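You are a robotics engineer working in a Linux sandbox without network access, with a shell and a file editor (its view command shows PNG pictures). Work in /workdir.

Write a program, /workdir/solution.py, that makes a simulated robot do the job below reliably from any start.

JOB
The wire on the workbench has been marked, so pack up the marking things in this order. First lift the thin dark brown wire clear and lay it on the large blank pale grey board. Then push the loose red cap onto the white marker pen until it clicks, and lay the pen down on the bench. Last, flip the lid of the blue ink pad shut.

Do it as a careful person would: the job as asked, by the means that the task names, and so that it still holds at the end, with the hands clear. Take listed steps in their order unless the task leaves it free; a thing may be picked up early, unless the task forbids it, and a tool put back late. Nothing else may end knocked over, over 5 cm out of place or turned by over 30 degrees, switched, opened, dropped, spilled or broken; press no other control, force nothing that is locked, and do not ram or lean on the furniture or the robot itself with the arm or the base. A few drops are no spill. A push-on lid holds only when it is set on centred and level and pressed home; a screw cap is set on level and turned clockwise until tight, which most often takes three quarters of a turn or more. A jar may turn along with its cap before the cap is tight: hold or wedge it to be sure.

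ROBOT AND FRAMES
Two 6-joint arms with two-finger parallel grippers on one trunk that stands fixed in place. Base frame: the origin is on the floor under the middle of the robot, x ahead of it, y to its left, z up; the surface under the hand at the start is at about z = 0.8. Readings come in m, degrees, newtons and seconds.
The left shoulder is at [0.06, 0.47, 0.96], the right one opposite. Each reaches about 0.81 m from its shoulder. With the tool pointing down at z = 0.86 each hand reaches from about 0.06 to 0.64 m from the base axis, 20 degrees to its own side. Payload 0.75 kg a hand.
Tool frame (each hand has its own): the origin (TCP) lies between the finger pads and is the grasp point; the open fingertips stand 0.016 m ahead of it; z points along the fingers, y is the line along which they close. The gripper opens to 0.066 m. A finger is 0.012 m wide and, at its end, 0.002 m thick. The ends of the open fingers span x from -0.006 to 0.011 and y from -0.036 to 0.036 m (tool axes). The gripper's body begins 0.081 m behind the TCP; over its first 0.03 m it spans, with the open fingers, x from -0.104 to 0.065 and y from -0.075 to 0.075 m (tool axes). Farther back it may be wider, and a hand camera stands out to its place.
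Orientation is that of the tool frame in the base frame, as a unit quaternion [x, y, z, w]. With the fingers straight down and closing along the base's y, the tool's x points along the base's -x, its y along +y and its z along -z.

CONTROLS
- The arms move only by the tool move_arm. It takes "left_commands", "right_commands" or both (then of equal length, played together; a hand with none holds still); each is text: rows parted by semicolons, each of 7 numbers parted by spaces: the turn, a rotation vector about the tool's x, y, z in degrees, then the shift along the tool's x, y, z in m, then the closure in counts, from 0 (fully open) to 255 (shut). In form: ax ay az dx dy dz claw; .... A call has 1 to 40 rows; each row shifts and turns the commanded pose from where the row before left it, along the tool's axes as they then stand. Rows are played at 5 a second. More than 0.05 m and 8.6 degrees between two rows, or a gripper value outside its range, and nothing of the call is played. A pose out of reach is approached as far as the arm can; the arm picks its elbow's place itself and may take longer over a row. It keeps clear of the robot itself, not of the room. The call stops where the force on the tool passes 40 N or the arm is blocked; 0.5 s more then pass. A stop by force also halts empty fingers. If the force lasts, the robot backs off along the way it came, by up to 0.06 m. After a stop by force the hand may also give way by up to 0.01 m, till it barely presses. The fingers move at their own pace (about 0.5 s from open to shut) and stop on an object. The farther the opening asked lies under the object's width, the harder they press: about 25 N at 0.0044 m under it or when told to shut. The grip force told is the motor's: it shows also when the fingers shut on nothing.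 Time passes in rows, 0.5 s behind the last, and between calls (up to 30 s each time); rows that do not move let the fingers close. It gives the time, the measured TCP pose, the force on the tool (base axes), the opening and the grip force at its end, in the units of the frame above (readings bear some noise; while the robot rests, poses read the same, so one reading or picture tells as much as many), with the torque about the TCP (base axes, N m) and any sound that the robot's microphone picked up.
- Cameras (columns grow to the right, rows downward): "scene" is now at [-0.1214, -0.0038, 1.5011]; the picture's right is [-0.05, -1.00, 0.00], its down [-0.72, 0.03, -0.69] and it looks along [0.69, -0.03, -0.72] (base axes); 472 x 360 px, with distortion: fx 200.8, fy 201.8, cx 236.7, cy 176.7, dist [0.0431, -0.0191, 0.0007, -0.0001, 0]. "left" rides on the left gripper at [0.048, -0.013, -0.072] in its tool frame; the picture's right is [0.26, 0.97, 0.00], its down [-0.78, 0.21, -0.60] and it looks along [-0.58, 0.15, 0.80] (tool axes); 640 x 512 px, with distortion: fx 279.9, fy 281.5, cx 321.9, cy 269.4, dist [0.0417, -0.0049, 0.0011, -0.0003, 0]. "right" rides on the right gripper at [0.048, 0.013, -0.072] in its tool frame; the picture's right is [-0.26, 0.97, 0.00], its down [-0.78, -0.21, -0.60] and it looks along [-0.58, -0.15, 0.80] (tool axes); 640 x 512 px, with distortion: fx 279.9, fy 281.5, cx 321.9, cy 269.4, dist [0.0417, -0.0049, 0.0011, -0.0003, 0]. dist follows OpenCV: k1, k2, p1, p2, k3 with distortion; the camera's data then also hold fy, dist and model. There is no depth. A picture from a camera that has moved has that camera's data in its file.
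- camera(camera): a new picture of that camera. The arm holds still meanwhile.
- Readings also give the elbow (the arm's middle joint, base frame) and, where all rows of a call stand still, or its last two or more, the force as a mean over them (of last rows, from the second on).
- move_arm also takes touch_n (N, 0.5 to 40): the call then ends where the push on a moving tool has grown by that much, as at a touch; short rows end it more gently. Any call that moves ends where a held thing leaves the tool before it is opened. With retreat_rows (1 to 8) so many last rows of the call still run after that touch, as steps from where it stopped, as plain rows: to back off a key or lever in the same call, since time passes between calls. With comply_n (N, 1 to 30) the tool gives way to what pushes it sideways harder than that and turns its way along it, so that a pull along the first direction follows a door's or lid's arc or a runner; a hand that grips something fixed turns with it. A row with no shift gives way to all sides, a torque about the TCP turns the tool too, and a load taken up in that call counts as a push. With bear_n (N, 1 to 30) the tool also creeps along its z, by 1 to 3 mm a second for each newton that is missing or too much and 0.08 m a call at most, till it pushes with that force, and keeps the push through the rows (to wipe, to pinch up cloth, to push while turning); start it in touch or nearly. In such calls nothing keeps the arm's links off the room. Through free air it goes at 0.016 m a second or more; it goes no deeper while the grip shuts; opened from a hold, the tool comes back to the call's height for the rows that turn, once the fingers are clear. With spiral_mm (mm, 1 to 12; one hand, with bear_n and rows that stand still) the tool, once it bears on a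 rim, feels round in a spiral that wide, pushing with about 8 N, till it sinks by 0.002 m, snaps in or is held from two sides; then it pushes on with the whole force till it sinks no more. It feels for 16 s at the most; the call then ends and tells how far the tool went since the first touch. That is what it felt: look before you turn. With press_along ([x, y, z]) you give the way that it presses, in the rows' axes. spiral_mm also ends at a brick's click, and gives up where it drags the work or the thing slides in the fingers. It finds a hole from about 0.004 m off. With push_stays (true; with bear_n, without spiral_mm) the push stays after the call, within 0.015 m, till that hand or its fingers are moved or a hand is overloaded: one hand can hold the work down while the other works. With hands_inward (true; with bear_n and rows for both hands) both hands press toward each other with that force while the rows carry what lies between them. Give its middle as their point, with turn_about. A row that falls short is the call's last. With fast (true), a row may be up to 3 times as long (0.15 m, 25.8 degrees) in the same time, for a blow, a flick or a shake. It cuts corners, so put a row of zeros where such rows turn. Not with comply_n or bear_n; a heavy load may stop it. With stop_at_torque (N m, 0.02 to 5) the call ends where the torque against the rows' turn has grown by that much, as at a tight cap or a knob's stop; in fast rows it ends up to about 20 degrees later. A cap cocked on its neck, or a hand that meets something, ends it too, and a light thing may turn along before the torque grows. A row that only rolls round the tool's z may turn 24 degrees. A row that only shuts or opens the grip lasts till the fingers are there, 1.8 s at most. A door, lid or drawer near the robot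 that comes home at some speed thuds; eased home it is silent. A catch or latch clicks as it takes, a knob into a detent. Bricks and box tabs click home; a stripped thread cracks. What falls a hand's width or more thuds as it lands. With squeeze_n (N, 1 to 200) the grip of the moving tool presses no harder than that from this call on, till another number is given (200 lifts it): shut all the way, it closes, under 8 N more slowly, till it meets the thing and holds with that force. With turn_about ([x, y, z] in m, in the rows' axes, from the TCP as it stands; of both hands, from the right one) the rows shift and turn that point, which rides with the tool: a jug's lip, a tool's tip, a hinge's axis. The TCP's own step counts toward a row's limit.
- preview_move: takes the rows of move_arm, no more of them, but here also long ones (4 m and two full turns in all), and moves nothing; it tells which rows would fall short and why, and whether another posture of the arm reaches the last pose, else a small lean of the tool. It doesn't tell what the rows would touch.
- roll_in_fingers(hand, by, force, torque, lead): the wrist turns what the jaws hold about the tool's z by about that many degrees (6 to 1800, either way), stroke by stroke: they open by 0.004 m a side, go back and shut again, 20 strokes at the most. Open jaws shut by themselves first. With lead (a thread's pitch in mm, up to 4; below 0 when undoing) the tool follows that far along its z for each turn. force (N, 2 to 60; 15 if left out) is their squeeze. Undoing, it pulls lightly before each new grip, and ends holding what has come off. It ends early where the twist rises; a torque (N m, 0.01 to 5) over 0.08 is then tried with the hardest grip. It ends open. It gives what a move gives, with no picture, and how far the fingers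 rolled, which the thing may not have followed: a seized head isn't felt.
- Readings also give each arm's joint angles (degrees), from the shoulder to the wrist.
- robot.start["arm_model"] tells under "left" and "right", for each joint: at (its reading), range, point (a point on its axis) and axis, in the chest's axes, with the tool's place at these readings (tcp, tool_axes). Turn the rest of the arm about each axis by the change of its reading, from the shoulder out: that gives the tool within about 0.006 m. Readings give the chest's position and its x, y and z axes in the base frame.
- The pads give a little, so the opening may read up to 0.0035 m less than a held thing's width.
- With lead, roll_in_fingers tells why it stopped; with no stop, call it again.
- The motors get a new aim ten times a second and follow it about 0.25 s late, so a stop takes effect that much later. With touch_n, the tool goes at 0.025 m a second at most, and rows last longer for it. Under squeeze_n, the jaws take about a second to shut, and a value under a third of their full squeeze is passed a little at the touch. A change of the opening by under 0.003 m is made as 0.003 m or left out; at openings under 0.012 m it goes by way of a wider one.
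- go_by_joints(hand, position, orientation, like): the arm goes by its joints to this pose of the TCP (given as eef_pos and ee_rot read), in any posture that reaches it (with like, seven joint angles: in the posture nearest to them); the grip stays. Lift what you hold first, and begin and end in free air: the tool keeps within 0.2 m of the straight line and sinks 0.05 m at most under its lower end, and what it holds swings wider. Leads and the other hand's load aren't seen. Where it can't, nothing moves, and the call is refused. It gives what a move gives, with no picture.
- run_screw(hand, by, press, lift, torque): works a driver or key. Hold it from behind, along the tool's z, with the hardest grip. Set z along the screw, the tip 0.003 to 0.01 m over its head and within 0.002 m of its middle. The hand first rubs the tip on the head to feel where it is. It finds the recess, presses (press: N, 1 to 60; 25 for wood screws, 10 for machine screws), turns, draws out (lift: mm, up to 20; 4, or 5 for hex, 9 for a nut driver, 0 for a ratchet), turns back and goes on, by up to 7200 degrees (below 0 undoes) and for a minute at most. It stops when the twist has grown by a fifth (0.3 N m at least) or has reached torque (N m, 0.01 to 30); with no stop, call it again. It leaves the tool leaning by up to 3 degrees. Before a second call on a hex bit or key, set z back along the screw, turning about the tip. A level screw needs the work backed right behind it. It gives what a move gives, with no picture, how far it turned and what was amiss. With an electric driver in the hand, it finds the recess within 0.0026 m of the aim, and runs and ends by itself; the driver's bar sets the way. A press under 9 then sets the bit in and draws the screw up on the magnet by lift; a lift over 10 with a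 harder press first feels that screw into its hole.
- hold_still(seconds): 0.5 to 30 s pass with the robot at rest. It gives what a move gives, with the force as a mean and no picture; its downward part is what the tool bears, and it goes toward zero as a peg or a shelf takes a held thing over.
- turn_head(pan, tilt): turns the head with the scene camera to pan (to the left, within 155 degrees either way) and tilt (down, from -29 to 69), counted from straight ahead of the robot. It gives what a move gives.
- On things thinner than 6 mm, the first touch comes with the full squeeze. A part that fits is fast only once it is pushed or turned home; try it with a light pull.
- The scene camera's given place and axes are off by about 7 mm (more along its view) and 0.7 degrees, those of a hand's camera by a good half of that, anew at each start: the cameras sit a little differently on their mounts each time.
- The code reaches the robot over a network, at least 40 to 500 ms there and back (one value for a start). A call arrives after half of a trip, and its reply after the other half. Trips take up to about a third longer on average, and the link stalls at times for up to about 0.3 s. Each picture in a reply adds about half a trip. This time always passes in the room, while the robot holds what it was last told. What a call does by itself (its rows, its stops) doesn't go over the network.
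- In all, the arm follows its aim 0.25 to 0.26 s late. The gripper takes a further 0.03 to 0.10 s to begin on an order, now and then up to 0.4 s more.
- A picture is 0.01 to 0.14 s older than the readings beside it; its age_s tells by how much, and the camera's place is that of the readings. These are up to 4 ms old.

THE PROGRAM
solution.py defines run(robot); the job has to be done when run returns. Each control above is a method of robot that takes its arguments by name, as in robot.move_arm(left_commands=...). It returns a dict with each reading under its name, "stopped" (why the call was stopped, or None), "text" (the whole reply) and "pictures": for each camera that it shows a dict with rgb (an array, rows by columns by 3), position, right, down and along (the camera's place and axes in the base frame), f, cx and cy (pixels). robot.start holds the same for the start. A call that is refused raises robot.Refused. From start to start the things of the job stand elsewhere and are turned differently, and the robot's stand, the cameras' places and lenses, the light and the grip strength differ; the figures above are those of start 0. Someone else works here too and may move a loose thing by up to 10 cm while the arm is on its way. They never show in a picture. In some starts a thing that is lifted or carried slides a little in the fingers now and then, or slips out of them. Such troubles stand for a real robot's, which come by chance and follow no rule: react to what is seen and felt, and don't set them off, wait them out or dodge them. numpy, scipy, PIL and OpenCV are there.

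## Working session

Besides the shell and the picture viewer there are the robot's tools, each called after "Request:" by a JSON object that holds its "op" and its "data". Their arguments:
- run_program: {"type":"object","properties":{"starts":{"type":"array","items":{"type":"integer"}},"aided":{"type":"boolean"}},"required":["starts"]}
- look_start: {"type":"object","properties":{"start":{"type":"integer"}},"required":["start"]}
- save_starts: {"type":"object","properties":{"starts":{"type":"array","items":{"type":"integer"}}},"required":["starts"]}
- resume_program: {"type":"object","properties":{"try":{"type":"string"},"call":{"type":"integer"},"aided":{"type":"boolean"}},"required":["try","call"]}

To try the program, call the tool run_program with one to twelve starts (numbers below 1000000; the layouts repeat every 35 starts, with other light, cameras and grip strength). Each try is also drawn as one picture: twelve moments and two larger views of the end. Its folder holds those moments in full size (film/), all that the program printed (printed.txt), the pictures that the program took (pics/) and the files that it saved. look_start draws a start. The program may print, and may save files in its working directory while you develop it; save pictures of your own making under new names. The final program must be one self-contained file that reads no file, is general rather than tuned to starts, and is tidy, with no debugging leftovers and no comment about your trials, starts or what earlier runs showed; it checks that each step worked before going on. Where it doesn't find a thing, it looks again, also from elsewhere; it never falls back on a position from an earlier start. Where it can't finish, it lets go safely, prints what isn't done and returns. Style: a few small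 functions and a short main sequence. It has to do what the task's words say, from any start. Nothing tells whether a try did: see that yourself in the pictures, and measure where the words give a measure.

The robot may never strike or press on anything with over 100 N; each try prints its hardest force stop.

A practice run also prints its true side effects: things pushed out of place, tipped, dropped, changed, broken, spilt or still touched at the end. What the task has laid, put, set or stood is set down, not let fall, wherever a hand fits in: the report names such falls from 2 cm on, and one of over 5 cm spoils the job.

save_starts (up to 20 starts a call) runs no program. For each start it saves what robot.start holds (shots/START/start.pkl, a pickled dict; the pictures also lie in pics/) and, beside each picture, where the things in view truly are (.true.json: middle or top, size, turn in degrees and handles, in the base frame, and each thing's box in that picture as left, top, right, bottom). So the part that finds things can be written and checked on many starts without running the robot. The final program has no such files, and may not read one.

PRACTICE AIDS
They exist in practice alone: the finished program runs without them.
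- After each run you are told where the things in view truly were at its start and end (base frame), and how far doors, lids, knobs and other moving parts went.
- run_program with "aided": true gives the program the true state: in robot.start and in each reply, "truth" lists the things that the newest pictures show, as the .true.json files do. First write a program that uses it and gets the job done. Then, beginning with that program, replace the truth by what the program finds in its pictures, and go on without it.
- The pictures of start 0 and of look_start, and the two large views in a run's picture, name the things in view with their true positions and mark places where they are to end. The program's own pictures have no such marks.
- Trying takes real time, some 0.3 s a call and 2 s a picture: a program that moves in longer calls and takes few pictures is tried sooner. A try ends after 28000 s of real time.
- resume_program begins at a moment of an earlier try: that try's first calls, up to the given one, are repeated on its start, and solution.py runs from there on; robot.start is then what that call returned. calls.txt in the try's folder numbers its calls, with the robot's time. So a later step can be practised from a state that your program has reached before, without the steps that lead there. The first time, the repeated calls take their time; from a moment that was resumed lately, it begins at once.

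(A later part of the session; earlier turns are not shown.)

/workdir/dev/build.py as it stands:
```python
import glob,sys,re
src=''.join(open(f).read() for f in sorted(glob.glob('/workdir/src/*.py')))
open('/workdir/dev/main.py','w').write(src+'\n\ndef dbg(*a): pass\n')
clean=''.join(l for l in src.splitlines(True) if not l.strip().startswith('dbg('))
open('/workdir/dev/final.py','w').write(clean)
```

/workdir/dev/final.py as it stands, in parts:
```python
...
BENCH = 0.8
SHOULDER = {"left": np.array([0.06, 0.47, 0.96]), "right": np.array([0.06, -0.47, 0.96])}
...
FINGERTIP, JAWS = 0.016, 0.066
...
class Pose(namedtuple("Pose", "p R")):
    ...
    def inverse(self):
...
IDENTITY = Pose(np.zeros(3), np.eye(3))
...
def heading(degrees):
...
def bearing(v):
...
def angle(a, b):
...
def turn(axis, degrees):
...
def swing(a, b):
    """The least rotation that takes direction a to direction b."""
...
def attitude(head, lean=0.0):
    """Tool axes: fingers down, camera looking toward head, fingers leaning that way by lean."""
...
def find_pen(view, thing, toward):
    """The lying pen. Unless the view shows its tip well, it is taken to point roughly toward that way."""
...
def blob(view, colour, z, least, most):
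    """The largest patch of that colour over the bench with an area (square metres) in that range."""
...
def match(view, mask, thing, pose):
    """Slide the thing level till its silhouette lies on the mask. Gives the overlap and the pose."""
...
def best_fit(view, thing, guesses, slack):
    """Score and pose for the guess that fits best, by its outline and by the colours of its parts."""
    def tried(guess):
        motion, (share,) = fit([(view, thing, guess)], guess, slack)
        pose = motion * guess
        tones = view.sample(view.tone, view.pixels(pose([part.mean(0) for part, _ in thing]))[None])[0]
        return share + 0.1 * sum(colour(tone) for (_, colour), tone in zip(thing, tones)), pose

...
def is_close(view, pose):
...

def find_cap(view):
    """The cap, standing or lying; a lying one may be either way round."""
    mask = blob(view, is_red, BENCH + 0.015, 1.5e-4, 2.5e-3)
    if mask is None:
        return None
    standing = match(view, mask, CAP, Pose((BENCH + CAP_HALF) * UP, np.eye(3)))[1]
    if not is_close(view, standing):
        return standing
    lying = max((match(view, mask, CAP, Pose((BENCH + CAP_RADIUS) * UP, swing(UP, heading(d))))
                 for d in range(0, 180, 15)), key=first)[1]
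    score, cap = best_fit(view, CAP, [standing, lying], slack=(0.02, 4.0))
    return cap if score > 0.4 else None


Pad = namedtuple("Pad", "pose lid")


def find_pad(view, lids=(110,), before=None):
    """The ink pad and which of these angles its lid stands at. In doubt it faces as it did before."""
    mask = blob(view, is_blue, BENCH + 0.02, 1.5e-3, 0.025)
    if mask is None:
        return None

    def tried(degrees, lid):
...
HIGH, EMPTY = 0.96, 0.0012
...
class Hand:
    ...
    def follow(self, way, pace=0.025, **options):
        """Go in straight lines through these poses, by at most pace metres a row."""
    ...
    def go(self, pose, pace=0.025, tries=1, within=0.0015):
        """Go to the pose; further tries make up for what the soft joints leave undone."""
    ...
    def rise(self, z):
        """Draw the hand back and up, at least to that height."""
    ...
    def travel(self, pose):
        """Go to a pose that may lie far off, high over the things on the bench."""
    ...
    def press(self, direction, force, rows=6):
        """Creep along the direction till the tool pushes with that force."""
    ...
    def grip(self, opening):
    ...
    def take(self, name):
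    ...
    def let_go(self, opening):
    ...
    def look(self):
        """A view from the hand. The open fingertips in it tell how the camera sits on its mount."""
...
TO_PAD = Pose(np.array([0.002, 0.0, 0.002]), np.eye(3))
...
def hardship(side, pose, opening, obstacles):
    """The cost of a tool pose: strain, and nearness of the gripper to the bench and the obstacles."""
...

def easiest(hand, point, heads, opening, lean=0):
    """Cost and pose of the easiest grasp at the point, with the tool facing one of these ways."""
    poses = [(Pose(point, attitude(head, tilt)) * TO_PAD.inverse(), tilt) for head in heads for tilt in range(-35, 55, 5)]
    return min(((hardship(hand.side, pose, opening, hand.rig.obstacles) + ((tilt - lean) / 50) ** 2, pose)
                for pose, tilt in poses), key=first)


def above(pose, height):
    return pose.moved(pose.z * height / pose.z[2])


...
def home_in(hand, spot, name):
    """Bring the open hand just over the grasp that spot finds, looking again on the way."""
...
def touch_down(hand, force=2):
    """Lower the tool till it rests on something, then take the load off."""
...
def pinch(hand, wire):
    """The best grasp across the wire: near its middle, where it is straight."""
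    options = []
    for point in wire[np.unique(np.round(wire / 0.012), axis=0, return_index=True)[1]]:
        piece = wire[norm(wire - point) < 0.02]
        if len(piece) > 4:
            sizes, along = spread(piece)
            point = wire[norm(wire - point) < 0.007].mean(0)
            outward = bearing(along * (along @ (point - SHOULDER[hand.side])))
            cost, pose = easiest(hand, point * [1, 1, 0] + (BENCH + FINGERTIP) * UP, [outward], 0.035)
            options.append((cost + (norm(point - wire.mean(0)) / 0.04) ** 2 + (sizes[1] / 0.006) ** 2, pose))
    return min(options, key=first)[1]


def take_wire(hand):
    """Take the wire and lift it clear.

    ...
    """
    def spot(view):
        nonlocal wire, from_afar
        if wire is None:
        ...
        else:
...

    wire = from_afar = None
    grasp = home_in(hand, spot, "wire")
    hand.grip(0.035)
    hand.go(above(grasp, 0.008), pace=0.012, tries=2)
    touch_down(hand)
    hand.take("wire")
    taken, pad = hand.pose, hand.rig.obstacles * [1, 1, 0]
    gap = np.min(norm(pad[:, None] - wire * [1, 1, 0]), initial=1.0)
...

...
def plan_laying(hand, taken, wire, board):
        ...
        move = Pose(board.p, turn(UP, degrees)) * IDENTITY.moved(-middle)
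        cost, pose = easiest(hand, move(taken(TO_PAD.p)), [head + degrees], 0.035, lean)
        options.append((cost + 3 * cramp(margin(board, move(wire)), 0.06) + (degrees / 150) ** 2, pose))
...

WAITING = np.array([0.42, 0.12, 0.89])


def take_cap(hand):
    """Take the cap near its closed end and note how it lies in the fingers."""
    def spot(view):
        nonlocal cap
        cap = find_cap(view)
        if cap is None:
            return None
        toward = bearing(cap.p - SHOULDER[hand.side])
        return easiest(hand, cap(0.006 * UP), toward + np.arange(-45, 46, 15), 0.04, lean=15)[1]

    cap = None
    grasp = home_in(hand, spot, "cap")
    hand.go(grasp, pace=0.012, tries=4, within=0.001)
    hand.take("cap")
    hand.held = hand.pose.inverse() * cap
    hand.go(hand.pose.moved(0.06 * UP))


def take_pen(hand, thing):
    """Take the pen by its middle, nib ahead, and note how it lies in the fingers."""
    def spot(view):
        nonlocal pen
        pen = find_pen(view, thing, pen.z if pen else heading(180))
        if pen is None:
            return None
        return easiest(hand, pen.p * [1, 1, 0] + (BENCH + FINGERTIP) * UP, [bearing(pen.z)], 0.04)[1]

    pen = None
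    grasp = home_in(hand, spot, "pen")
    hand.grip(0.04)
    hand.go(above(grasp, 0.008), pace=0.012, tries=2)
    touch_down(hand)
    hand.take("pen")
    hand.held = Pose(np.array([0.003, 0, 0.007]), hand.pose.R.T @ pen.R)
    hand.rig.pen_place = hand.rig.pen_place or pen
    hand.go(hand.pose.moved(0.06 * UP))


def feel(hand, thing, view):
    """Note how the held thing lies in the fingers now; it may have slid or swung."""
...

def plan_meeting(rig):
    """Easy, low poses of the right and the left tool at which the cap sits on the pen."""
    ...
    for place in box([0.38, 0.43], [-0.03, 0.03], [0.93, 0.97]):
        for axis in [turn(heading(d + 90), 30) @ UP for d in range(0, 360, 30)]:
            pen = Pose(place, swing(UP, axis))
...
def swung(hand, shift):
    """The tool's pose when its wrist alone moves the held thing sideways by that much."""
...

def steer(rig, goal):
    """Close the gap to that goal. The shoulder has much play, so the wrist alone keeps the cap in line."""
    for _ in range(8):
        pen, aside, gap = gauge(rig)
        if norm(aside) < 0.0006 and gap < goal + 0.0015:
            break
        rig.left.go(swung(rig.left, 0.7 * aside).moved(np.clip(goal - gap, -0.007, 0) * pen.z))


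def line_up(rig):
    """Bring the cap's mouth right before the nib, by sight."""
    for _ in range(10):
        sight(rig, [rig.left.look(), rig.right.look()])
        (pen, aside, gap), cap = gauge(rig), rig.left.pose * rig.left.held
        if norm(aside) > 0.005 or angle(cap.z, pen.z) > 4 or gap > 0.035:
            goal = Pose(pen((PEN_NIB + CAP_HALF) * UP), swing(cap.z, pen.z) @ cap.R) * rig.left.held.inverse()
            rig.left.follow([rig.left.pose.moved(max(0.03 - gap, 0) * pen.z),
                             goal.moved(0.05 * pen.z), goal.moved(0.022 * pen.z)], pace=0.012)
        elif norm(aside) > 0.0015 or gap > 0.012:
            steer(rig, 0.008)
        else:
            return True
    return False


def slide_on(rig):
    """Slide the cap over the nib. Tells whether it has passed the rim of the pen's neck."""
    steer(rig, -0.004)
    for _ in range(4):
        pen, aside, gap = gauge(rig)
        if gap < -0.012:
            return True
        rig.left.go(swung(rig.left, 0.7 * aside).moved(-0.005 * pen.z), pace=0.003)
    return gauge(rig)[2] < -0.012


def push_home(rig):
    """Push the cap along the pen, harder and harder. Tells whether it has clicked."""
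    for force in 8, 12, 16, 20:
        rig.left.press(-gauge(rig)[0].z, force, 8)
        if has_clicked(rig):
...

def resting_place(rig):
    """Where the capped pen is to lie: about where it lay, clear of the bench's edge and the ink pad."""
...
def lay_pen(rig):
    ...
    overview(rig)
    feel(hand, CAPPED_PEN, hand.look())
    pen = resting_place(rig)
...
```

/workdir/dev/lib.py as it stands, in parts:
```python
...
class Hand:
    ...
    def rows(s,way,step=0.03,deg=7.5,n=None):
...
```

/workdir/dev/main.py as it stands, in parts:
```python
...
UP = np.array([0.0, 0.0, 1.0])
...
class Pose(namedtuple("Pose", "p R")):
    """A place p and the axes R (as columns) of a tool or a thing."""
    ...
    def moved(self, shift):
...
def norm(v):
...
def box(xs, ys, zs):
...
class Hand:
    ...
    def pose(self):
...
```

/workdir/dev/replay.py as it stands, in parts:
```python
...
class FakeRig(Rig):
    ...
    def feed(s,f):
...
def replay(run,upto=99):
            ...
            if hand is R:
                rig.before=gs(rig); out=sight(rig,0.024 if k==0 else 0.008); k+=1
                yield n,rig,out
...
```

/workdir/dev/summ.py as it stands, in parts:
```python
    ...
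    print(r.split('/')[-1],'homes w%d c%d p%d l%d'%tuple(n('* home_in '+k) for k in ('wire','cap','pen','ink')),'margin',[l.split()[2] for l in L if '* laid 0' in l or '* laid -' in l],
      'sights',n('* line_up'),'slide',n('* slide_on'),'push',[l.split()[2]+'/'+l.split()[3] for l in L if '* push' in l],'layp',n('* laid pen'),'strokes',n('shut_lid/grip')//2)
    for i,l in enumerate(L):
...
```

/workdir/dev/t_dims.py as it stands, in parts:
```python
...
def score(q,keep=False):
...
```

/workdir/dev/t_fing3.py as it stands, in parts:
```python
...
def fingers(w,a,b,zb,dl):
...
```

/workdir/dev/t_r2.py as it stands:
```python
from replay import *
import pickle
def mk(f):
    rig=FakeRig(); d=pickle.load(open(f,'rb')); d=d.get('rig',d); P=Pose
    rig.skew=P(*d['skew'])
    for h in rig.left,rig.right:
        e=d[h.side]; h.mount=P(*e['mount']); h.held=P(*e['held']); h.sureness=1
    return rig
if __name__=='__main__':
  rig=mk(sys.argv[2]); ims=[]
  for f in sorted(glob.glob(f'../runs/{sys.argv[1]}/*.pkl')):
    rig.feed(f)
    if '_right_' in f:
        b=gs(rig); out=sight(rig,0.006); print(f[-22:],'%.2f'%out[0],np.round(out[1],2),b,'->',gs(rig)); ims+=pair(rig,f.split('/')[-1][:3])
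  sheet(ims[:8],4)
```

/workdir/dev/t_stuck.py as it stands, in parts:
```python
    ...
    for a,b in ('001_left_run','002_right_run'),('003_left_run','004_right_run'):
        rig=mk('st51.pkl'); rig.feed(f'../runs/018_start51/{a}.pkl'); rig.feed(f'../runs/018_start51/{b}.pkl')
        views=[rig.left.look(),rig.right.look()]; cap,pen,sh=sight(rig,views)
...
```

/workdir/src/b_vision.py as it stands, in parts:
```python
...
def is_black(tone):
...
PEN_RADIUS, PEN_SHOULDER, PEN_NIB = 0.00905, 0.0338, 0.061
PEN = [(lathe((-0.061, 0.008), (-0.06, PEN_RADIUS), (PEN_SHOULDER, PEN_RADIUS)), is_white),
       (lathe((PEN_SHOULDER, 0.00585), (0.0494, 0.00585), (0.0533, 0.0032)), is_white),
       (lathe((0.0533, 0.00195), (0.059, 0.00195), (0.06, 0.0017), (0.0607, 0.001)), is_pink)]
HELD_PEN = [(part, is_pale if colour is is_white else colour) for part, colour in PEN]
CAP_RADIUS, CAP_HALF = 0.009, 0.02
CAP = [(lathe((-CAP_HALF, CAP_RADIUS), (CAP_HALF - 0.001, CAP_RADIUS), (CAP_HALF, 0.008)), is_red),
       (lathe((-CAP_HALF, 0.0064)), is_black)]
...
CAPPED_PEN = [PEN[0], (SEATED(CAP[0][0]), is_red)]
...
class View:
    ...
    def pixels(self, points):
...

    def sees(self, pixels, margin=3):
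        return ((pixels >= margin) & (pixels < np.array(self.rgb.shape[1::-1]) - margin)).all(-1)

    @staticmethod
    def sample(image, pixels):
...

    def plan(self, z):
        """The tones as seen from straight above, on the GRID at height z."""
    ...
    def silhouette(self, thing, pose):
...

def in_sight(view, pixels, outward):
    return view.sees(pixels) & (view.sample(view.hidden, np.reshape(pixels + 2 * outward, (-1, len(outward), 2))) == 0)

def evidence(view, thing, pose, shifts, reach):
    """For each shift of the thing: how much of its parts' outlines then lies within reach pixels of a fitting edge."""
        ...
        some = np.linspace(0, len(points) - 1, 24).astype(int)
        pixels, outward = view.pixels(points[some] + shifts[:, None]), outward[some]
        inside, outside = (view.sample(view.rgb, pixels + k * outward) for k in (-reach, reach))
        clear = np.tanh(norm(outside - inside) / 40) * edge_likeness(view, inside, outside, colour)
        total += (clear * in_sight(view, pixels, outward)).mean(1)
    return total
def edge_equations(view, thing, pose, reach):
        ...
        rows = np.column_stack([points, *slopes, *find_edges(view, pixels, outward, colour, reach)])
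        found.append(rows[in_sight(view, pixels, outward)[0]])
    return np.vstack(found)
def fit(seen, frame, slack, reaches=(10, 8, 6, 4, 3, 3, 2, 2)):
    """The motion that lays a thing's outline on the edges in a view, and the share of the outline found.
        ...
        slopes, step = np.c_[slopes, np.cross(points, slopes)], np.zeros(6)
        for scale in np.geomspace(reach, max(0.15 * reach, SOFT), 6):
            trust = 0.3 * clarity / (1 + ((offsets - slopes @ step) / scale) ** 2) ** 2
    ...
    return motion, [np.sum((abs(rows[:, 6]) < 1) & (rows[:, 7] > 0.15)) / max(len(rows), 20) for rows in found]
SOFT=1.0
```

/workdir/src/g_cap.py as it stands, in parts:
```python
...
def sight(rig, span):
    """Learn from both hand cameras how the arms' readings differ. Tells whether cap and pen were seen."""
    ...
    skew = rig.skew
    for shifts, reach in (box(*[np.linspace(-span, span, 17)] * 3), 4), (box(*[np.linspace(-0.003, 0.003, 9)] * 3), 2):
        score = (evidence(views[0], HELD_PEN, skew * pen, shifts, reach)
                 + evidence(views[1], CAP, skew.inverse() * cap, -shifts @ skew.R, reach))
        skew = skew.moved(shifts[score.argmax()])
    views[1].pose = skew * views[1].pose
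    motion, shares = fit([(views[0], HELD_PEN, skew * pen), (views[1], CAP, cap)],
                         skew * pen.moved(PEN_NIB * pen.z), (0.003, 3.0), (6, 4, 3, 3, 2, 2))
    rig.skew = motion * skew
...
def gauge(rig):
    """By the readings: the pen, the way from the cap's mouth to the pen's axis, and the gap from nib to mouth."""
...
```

View /workdir/dev/m.png

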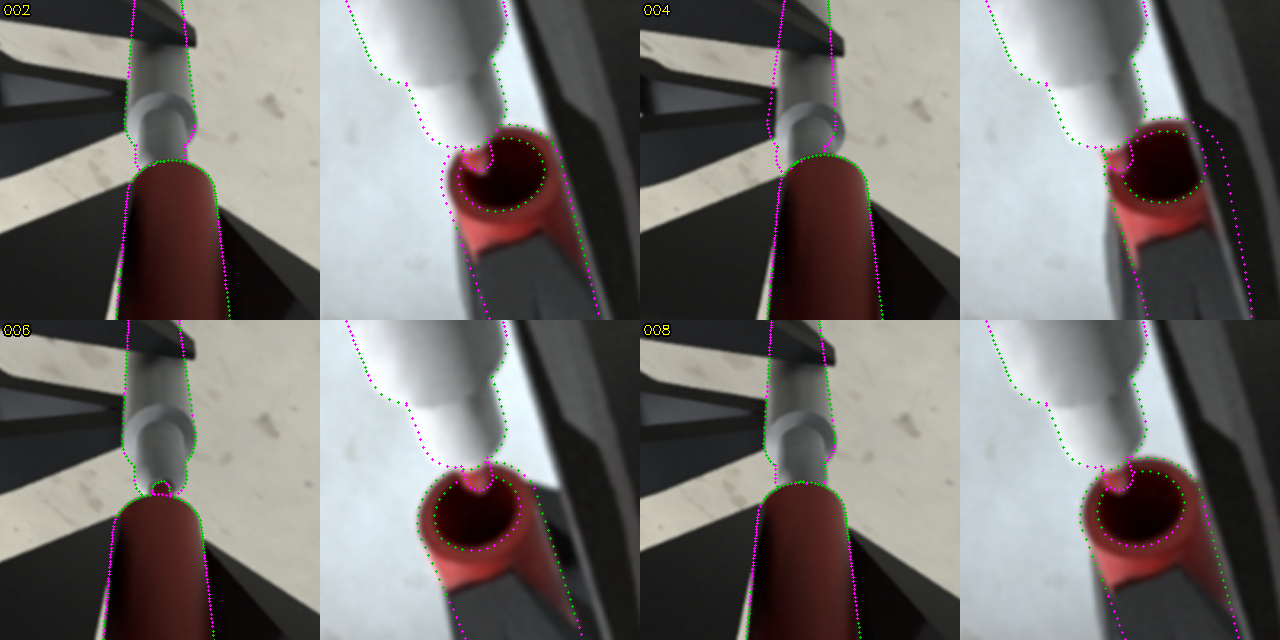

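```bash
cd /workdir; python3 - <<'E'
p='src/b_vision.py'; s=open(p).read()
i=s.index('def in_sight'); j=s.index('def evidence')
s=s[:i]+s[j:]
s=s.replace('''        pixels, outward = view.pixels(points[some] + shifts[:, None]), outward[some]
        inside, outside = (view.sample(view.rgb, pixels + k * outward) for k in (-reach, reach))
''','''        sides = [view.pixels(points[some] + shifts[:, None]) + k * outward[some] for k in (-reach, reach)]
        inside, outside = (view.sample(view.rgb, side) for side in sides)
''').replace("total += (clear * in_sight(view, pixels, outward)).mean(1)","total += (clear * view.shows(sides[0]) * view.shows(sides[1])).mean(1)")
s=s.replace("found.append(rows[in_sight(view, pixels, outward)[0]])","found.append(rows[view.shows(np.array([pixels - 3 * outward, pixels + 3 * outward])).all(0)])")
i=s.index('    def sees('); j=s.index('    @staticmethod')
s=s[:i]+'''    def shows(self, pixels):
        return self.sample(1 - self.hidden, pixels) > 0

'''+s[j:]
open(p,'w').write(s)
p='src/g_cap.py'; s=open(p).read()
s=s.replace('''    for shifts, reach in (box(*[np.linspace(-span, span, 17)] * 3), 4), (box(*[np.linspace(-0.003, 0.003, 9)] * 3), 2):
''','''    for half, reach in [(0.036, 6), (0.009, 4), (0.003, 2)][span < 0.02:]:
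        shifts = box(*[np.linspace(-half, half, 2 * reach + 7)] * 3)
''').replace("skew = skew.moved(shifts[score.argmax()])","skew = skew.moved(shifts[np.argmax(score - 0.4 * (norm(shifts) / half) ** 2 * (reach > 2))])")
open(p,'w').write(s)
E
grep -n "sees(" src/*.py; python3 dev/build.py; cd dev; cat > t_pert.py <<'E'
from t_r2 import *
rng=np.random.default_rng(0)
def test(rig,tag,far):
    s0=rig.skew; h=(rig.left.held,rig.right.held); base=np.r_[(rig.left.pose.R.T@gauge(rig)[1])[:2],gauge(rig)[2]]*1000; res=[]
    for k in range(5):
        c=gauge(rig)[0](PEN_NIB*UP); R=Rotation.from_rotvec(rng.normal(size=3)*np.radians(3 if far else 1)).as_matrix()
        rig.skew=Pose(c-R@c+rng.normal(size=3)*(0.012 if far else 0.002),R)*s0
        o=sight(rig,0.03 if far else 0.006); res.append(np.r_[(rig.left.pose.R.T@gauge(rig)[1])[:2],gauge(rig)[2]]*1000-base)
        rig.skew=s0; rig.left.held,rig.right.held=h
    res=np.array(res); print(tag,base.round(1),'lateral dev',norm(res[:,:2]).round(1),'gap dev %.1f'%abs(res[:,2]).max())
for run in sys.argv[1].split():
    if run.startswith('020'):
        rig=mk('st51.pkl')
        for f in sorted(glob.glob(f'../runs/{run}/*.pkl')):
            rig.feed(f)
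            if '_right_' in f: sight(rig,0.006); test(rig,f[-22:-16],False)
    else:
        for k,(n,rig,out) in enumerate(replay(run,5)): test(rig,run[4:]+' '+n[:3],k==0)
E
time python3 t_pert.py "020_start51 016_start37 016_start45 016_start50 016_start60 016_start63 014_start1"
```

```text
51/002 [-2.6 -0.9  4. ] lateral dev [0.1 0.1 0.1 0.  0.2] gap dev 0.3
51/004 [-5.8 -0.6  3.5] lateral dev [0.  0.  0.1 4.9 0.1] gap dev 6.4
51/006 [1.9 0.6 4.7] lateral dev [0. 0. 0. 0. 0.] gap dev 0.1
51/008 [-1.5  0.8  4.7] lateral dev [0.  0.  0.  0.1 0. ] gap dev 0.2
51/010 [-1.6 -3.4  4.3] lateral dev [0.1 0.  0.  0.1 0.1] gap dev 0.1
51/012 [-1.7  4.   5.4] lateral dev [0.  0.1 0.1 0.3 0.1] gap dev 0.6
51/014 [-1.7  0.7  5.6] lateral dev [0.1 0.1 0.1 0.1 0.1] gap dev 0.1
start37 021 [-15.8  12.   42.1] lateral dev [ 0.9 35.1  0.1  3.7 16. ] gap dev 52.2
start37 023 [-3.9 -2.5 22.4] lateral dev [0.1 0.1 0.1 0.1 0. ] gap dev 0.1
start37 025 [-1.8 -0.7  8.4] lateral dev [0.  0.  0.1 0.1 0. ] gap dev 0.3
start45 019 [18.2 -6.9 56. ] lateral dev [1.2 0.5 5.2 1.3 2.2] gap dev 13.9
start45 021 [ 3.7 -2.  21.8] lateral dev [0.  0.  0.1 0.2 0.1] gap dev 0.4
start45 023 [-2.   1.4 24.6] lateral dev [0.3 0.  0.3 0.3 0.2] gap dev 0.6
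start45 025 [0.2 1.6 8.5] lateral dev [0.  0.  0.2 0.  0. ] gap dev 0.4
start45 027 [-2.3  0.   7.8] lateral dev [0.  0.  0.2 0.  0.2] gap dev 0.3
start50 020 [-2.   7.2 55.2] lateral dev [ 0.3  0.6  0.7  0.6 10.8] gap dev 22.2
start50 022 [-3.7 -5.4 19.8] lateral dev [0.1 0.1 0.1 0.2 0. ] gap dev 0.2
start50 024 [ 1.7  0.2 22.2] lateral dev [0.  0.2 0.  0.  0. ] gap dev 0.3
start50 026 [-0.4 -0.4  7.1] lateral dev [0. 0. 0. 0. 0.] gap dev 0.1
start60 019 [22.2 29.1 56.3] lateral dev [0.8 0.2 0.4 2.2 1.1] gap dev 3.6
start60 021 [ 0.8  2.  23.2] lateral dev [0.  0.1 0.  0.1 0. ] gap dev 0.1
start60 023 [-0.5  1.5  7.5] lateral dev [0.  0.1 0.  0.  0.1] gap dev 0.1
start60 025 [ 0.5 -0.9  7.3] lateral dev [0.1 0.  0.  0.  0.1] gap dev 0.0
start63 060 [-16.1  -7.8  60.3] lateral dev [ 7.2  0.4 11.1  0.1  8.2] gap dev 30.4
start63 062 [ 2.   2.1 19. ] lateral dev [0.  0.1 0.1 0.1 0.1] gap dev 0.2
start63 064 [ 8.4 -1.2 10.8] lateral dev [0.1 0.1 0.1 0.1 0.2] gap dev 0.2
start63 066 [ 2.5  1.3 24.1] lateral dev [0.1 0.1 0.1 0.1 0.1] gap dev 0.1
start63 068 [0.4 0.2 7.1] lateral dev [0. 0. 0. 0. 0.] gap dev 0.1
start1 019 [ -5.  -11.1  49.1] lateral dev [0.4 2.9 0.3 6.1 0.7] gap dev 10.5
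start1 021 [-3.  -4.6 16.4] lateral dev [0.  0.  0.1 0.  0.1] gap dev 0.0
start1 023 [ 0.7  1.6 22.9] lateral dev [0.1 0.  0.1 0.1 0. ] gap dev 0.2
start1 025 [ 0.3 -0.2  8.3] lateral dev [0.  0.  0.  0.1 0.1] gap dev 0.1
real	1m1.403s
user	0m56.056s
sys	0m5.755s
```

```bash
cd /workdir; python3 - <<'E'
p='src/g_cap.py'; s=open(p).read()
s=s.replace('''    for half, reach in [(0.036, 6), (0.009, 4), (0.003, 2)][span < 0.02:]:
        shifts = box(*[np.linspace(-half, half, 2 * reach + 7)] * 3)
''','''    for half, count, reach in (span, 27 if span > 0.02 else 13, 3), (0.003, 9, 2):
        shifts = box(*[np.linspace(-half, half, count)] * 3)
''').replace("(0.003, 3.0), (6, 4, 3, 3, 2, 2))","(span / 3, 3.0), (10, 10, 8, 6, 4, 3, 3, 2, 2)[3 * (span < 0.02):])").replace("0.4 * (norm","0.2 * (norm")
open(p,'w').write(s)
E
python3 dev/build.py; cd dev; sed -i 's/0.024 if k==0 else 0.008/0.036 if k==0 else 0.009/' replay.py; sed -i 's/0.03 if far else 0.006/0.036 if far else 0.009/; s/replay(run,5)/replay(run,int(sys.argv[2]))/; s/range(5)/range(8)/' t_pert.py; time python3 t_pert.py "020_start51 016_start37 016_start45 016_start50 016_start51 016_start60 016_start63 014_start1" 1
```

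```text
51/002 [-2.7 -0.9  4.2] lateral dev [0.1 0.2 0.2 0.1 0.2 0.1 0.  0.1] gap dev 0.5
51/004 [-5.8 -0.7  3.8] lateral dev [5.1 0.2 0.2 0.  0.1 0.1 0.2 0.1] gap dev 6.4
51/006 [1.9 0.6 4.7] lateral dev [0. 0. 0. 0. 0. 0. 0. 0.] gap dev 0.2
51/008 [-1.4  0.8  4.6] lateral dev [0.  0.  0.1 0.1 0.3 0.1 0.1 0.1] gap dev 0.6
51/010 [-1.6 -3.4  4.4] lateral dev [0.  0.  0.  0.  0.  0.  0.  0.1] gap dev 0.1
51/012 [-1.7  4.   5.5] lateral dev [0.2 0.1 0.1 0.1 0.1 0.7 0.1 0.2] gap dev 1.1
51/014 [-1.7  0.8  5.6] lateral dev [0.1 0.1 0.1 0.  0.1 0.1 0.1 0. ] gap dev 0.3
start37 021 [-15.7  11.7  43.5] lateral dev [0.1 2.1 0.6 0.3 3.9 0.2 0.4 0.2] gap dev 3.9
start45 019 [17.2 -6.5 53.2] lateral dev [0.2 0.2 0.4 0.4 0.2 0.2 0.6 2.4] gap dev 1.2
start50 020 [-2.   7.2 55.3] lateral dev [0.1 0.2 0.2 0.3 0.3 0.6 0.7 2.4] gap dev 5.3
start51 023 [-4.9 12.5 54. ] lateral dev [3.9 0.8 0.6 0.9 0.3 0.2 7.  0.7] gap dev 14.0
start60 019 [22.6 29.1 54.9] lateral dev [0.8 1.6 0.9 0.7 1.4 0.8 1.  0.6] gap dev 2.1
start63 060 [-16.1  -7.8  60. ] lateral dev [0.1 0.1 4.6 0.4 6.7 0.3 0.1 0.9] gap dev 17.3
start1 019 [ -4.9 -11.   48.7] lateral dev [3.8 0.7 1.6 0.2 0.2 0.2 1.3 0.1] gap dev 6.2
real	1m5.143s
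user	1m1.023s
sys	0m5.724s
```

```bash
cd /workdir; python3 - <<'E'
p='src/b_vision.py'; s=open(p).read()
s=s.replace("SOFT=1.0\n","").replace("max(0.15 * reach, SOFT)","max(0.15 * reach, 1.0)")
open(p,'w').write(s)

p='src/c_find.py'; s=open(p).read()
i=s.index('def find_cap('); j=s.index('Pad = namedtuple')
s=s[:i]+'''def find_cap(view):
    """The cap, standing or lying. Its mouth is taken to face away unless it is seen."""
    mask = blob(view, is_red, BENCH + 0.015, 1.5e-4, 2.5e-3)
    if mask is None:
        return None
    standing = match(view, mask, CAP, Pose((BENCH + CAP_HALF) * UP, np.eye(3)))[1]
    if not is_close(view, standing):
        return standing
    toward = bearing(view.pose.p - standing.p)
    lying = max((match(view, mask, CAP, Pose((BENCH + CAP_RADIUS) * UP, swing(UP, heading(toward + d))))
                 for d in range(-90, 90, 12)), key=first)[1]
    score, cap = best_fit(view, CAP, [standing, lying], slack=(0.02, 4.0))
    if not stands(cap) and is_black(view.tone_at(cap([0.8 * CAP_HALF * UP, CAP_HALF * UP]))).all() > 0.5:
        cap = Pose(cap.p, swing(UP, -cap.z))
    dbg('find_cap', score, cap, '@marker cap')
    return cap if score > 0.4 else None


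def stands(cap):
    return abs(cap.z[2]) > 0.7


'''+s[j:]
s=s.replace("is_black(view.tone_at(cap([0.8 * CAP_HALF * UP, CAP_HALF * UP]))).all() > 0.5","is_black(view.tone_at(cap([CAP_HALF * UP]))[0]) > 0.5")
s=s.replace("tones = view.sample(view.tone, view.pixels(pose([part.mean(0) for part, _ in thing]))[None])[0]","tones = view.tone_at(pose([part.mean(0) for part, _ in thing]))")
open(p,'w').write(s)

p='src/b_vision.py'; s=open(p).read()
s=s.replace('''    def plan(self, z):''','''    def tone_at(self, points):
        return self.sample(self.tone, self.pixels(points)[None])[0]

    def plan(self, z):''')
open(p,'w').write(s)

p='src/e_take.py'; s=open(p).read()
i=s.index('def easiest('); j=s.index('def above(')
s=s[:i]+'''def easiest(hand, point, head, opening, lean=0, play=12):
    """Cost and pose of the easiest grasp at the point, with the tool facing about that way and leaning about so."""
    options = []
    for skew, tilt, _ in box(range(-45, 46, 15), range(-35, 55, 5), [0]):
        if abs(skew) < 1.5 * play:
            pose = Pose(point, attitude(head + skew, tilt)) * TO_PAD.inverse()
            cost = hardship(hand.side, pose, opening, hand.rig.obstacles)
            options.append((cost + ((tilt - lean) / 50) ** 2 + (skew / play) ** 2, pose))
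    return min(options, key=first)


'''+s[j:]
s+='''

def pick_up(hand, grasp, opening, name):
    """Come down on a low thing till the fingertips rest on the bench, and grip it."""
    hand.grip(opening)
    hand.go(above(grasp, 0.008), pace=0.012, tries=2)
    touch_down(hand)
    hand.take(name)
'''
open(p,'w').write(s)

p='src/f_wire.py'; s=open(p).read()
s=s.replace("(BENCH + FINGERTIP) * UP, [outward], 0.035)","(BENCH + FINGERTIP) * UP, outward, 0.035, play=5)").replace("[head + degrees], 0.035, lean)","head + degrees, 0.035, lean, play=5)")
s=s.replace('''    grasp = home_in(hand, spot, "wire")
    hand.grip(0.035)
    hand.go(above(grasp, 0.008), pace=0.012, tries=2)
    touch_down(hand)
    hand.take("wire")
''','''    pick_up(hand, home_in(hand, spot, "wire"), 0.035, "wire")
''')
open(p,'w').write(s)

p='src/g_cap.py'; s=open(p).read()
i=s.index('WAITING ='); j=s.index('def feel(')
s=s[:i]+'''WAITING = np.array([0.42, 0.12, 0.89])
WIDE, NARROW = 0.036, 0.009


def take_cap(hand):
    """Take the cap near its closed end and note how it lies in the fingers."""
    def spot(view):
        nonlocal cap
        cap = find_cap(view)
        if cap is None:
            return None
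        if stands(cap):
            return easiest(hand, cap(0.006 * UP), bearing(cap.p - SHOULDER[hand.side]), 0.04, lean=15, play=200)[1]
        return easiest(hand, cap(0.006 * UP) * [1, 1, 0] + (BENCH + FINGERTIP) * UP, bearing(-cap.z), 0.04)[1]

    cap = None
    grasp = home_in(hand, spot, "cap")
    if stands(cap):
        hand.go(grasp, pace=0.012, tries=4, within=0.001)
        hand.take("cap")
        hand.held = hand.pose.inverse() * cap
    else:
        pick_up(hand, grasp, 0.04, "cap")
        hand.held = Pose(np.array([-0.004, 0, 0.007]), hand.pose.R.T @ cap.R)
    hand.go(hand.pose.moved(0.06 * UP))


def take_pen(hand, thing):
    """Take the pen by its middle, nib ahead, and note how it lies in the fingers."""
    def spot(view):
        nonlocal pen
        pen = find_pen(view, thing, pen.z if pen else heading(180))
        if pen is None:
            return None
        dbg('pen', pen, '@marker pen')
        return easiest(hand, pen.p * [1, 1, 0] + (BENCH + FINGERTIP) * UP, bearing(pen.z), 0.04)[1]

    pen = None
    pick_up(hand, home_in(hand, spot, "pen"), 0.04, "pen")
    hand.held = Pose(np.array([0.003, 0, 0.007]), hand.pose.R.T @ pen.R)
    hand.rig.pen_place = hand.rig.pen_place or pen
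    hand.go(hand.pose.moved(0.06 * UP))


'''+s[j:]
i=s.index('def feel('); j=s.index('def plan_meeting(')
s=s[:i]+'''def feel(hand, thing):
    """Look how the held thing lies in the fingers now; it may have slid or swung."""
    view = hand.look()
    held = Pose(hand.held.p * [1, 0, 1], swing(hand.held.z, hand.held.z * [1, 0, 1]) @ hand.held.R)
    score, pose = best_fit(view, thing, [hand.pose * held], slack=(0.005, 5.0))
    if score < 0.75:
        guesses = [held.moved(slide * held.z + [x, 0, z]) for slide in (-0.016, -0.008, 0, 0.008, 0.016)
                   for x, z in ((0, 0), (0.005, 0), (-0.005, 0), (0, 0.005), (0, -0.005))]
        guesses += [Pose(np.zeros(3), turn([0, 1, 0], degrees)) * held for degrees in (-45, -30, -15, 15, 30, 45)]
        score, pose = best_fit(view, thing, [hand.pose * guess for guess in guesses], slack=(0.005, 5.0))
    dbg('feel', hand.side, score, hand.held, hand.pose.inverse() * pose)
    hand.held = hand.pose.inverse() * pose


def follow_slide(hand, thing, view):
    """Note a small slide of the held thing, in a view that may be too poor to find it afresh."""
    steps = np.arange(-0.012, 0.0121, 0.0005)
    pose, shifts = hand.pose * hand.held, box(steps, [0], steps) @ hand.pose.R.T
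    score = evidence(view, thing, pose, shifts, 2) - 0.25 * np.tanh(norm(shifts) / 0.003)
    pose = pose.moved(shifts[score.argmax()])
    motion, _ = fit([(view, thing, pose)], hand.pose, ([0.001, 0.0003, 0.001], [0.3, 1.0, 0.3]), (3, 2, 2))
    dbg('slide', hand.side, score.max(), (1000 * hand.pose.R.T @ shifts[score.argmax()]).round(1), hand.pose.inverse() * motion * pose)
    hand.held = hand.pose.inverse() * motion * pose


def sight(rig, span):
    """Learn the skew between the arms' readings from how each hand's camera sees what the other hand holds.

    span is how far off the skew may be. Tells whether the things were seen.
    """
    left, right = rig.left, rig.right
    views = [left.look(), right.look()]
    if gauge(rig)[2] > 0.016:
        follow_slide(left, CAP, views[0])
        follow_slide(right, PEN, views[1])
    cap, pen, skew = left.pose * left.held, right.pose * right.held, rig.skew
    views[0].hidden, views[1].hidden = views[0].silhouette(CAP, cap), views[1].silhouette(PEN, pen)
    for half, count, reach, doubt in (span, 27 if span == WIDE else 13, 3, 0.2), (0.003, 9, 2, 0.0):
        shifts = box(*[np.linspace(-half, half, count)] * 3)
        score = (evidence(views[0], HELD_PEN, skew * pen, shifts, reach)
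                 + evidence(views[1], CAP, skew.inverse() * cap, -shifts @ skew.R, reach))
        skew = skew.moved(shifts[np.argmax(score - doubt * (norm(shifts) / half) ** 2)])
    views[1].pose = skew * views[1].pose
    motion, shares = fit([(views[0], HELD_PEN, skew * pen), (views[1], CAP, cap)], skew * pen.moved(PEN_NIB * pen.z),
                         (span / 3, 3.0), (10, 10, 8) * (span == WIDE) + (6, 4, 3, 3, 2, 2))
    dbg('expect', gauge_text(rig))
    if sum(shares) > 0.55:
        rig.skew = motion * skew
    dbg('sight', score.max(), np.round(shares, 2), gauge_text(rig), keep_views(rig, views, motion))
    return sum(shares) > 0.55


'''+s[j:]
s=s.replace('''        for axis in [turn(heading(d + 90), 30) @ UP for d in range(0, 360, 30)]:''','''        for axis in [turn(heading(d), tilt) @ UP for d in range(0, 360, 30) for tilt in (10, 30)]:''')
i=s.index('def steer('); j=s.index('def resting_place(')
s=s[:i]+'''def steer(rig, goal):
    """Close the gap to that goal. The shoulder has much play, so the wrist alone keeps the cap in line."""
    for _ in range(8):
        pen, aside, gap = gauge(rig)
        dbg('steer', gauge_text(rig))
        if norm(aside) < 0.0008 and gap < goal + 0.002:
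            break
        ahead = np.clip(gap - goal - 0.001, 0, 0.007) * (norm(aside) < 0.003 or gap > 0.012)
        rig.left.go(swung(rig.left, 0.7 * aside).moved(-ahead * pen.z))


def line_up(rig):
    """Bring the cap's mouth right over the nib, by sight. Tells whether it is there."""
    hand, span = rig.left, WIDE
    for _ in range(12):
        if not sight(rig, span):
            return False
        (pen, aside, gap), cap = gauge(rig), hand.pose * hand.held
        span = WIDE if norm(aside) > 0.008 or gap > 0.04 else NARROW
        if norm(aside) > 0.005 or angle(cap.z, pen.z) > 4 or gap > 0.035:
            goal = Pose(pen((PEN_NIB + CAP_HALF) * UP), swing(cap.z, pen.z) @ cap.R) * hand.held.inverse()
            hand.follow([hand.pose.moved(max(0.035 - gap, 0) * pen.z),
                         goal.moved(0.05 * pen.z), goal.moved(0.024 * pen.z)], pace=0.012)
        elif gap > 0.012 or gap > 0.002 and norm(aside) > 0.0025:
            steer(rig, 0.008)
        elif gap > 0.002 or norm(aside) > 0.002:
            steer(rig, -0.003)
        else:
            return True
    return False


def slide_on(rig):
    """Slide the cap on from the nib. Tells whether it has passed the rim of the pen's neck."""
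    steer(rig, -0.004)
    for _ in range(4):
        pen, aside, gap = gauge(rig)
        dbg('slide_on', gauge_text(rig))
        if gap < -0.012:
            return True
        rig.left.go(swung(rig.left, 0.7 * aside).moved(-0.005 * pen.z), pace=0.003)
    return gauge(rig)[2] < -0.012


def push_home(rig):
    """Push the cap along the pen, harder and harder. Tells whether it has clicked."""
    for force in 8, 12, 16, 20:
        rig.left.press(-gauge(rig)[0].z, force, 8)
        dbg('push', force, round(1000 * gauge(rig)[2], 1), rig.heard)
        if "snap" in rig.heard or "click" in rig.heard:
            return True
    return False


def bring_together(rig):
    """Take cap and pen, as far as they aren't in hand, and hold the cap before the nib."""
    left, right = rig.left, rig.right
    if not left.load:
        take_cap(left)
    left.go(Pose(WAITING, left.pose.R))
    if right.load:
        right.travel(Pose(rig.pen_place.p + 0.08 * UP, attitude(180)))
    else:
        take_pen(right, PEN)
    feel(left, CAP)
    feel(right, PEN)
    pen_tool, cap_tool = plan_meeting(rig)
    axis, rig.skew = (pen_tool * right.held).z, IDENTITY
    left.rise(HIGH + 0.02)
    right.travel(pen_tool.moved(0.03 * UP))
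    right.go(pen_tool)
    left.travel(cap_tool.moved(0.1 * axis))
    left.go(cap_tool.moved(0.065 * axis))


def cap_pen(rig):
    """Push the cap onto the pen. Tells whether it has clicked."""
    bring_together(rig)
    rig.heard = ""
    for _ in range(5):
        lined_up = line_up(rig)
        clicked = lined_up and slide_on(rig) and push_home(rig)
        if clicked:
            rig.left.let_go(0.045)
        rig.left.go(rig.left.pose.moved(0.06 * gauge(rig)[0].z), pace=0.008)
        if clicked or not lined_up:
            break
    return clicked


'''+s[j:]
s=s.replace("feel(hand, CAPPED_PEN, hand.look())","feel(hand, CAPPED_PEN)")
open(p,'w').write(s)
p='dev/build.py'; s=open(p).read()
s=s.replace("""src+'\\n\\ndef dbg(*a): pass\\n'""","src+open('/workdir/dev/extra.txt').read()")
open(p,'w').write(s)
open('dev/extra.txt','w').write('''

def dbg(*a): pass
def gauge_text(rig): return '%s gap %.1f tilt %.1f'%((1000*rig.left.pose.R.T@gauge(rig)[1]).round(1),1000*gauge(rig)[2],angle(gauge(rig)[0].z,(rig.left.pose*rig.left.held).z))
def keep_views(rig,views,motion):
    views[1].pose=motion*views[1].pose; rig.views=views; return ''
''')
p='dev/summ.py'; s=open(p).read()
s=s.replace("n('* line_up')","n('* sight')"); open(p,'w').write(s)
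E
python3 dev/build.py; cp dev/full.py solution.py; python3 -c "import solution"; python3 -m pyflakes dev/final.py 2>/dev/null | head
```

```text
(no output)
```

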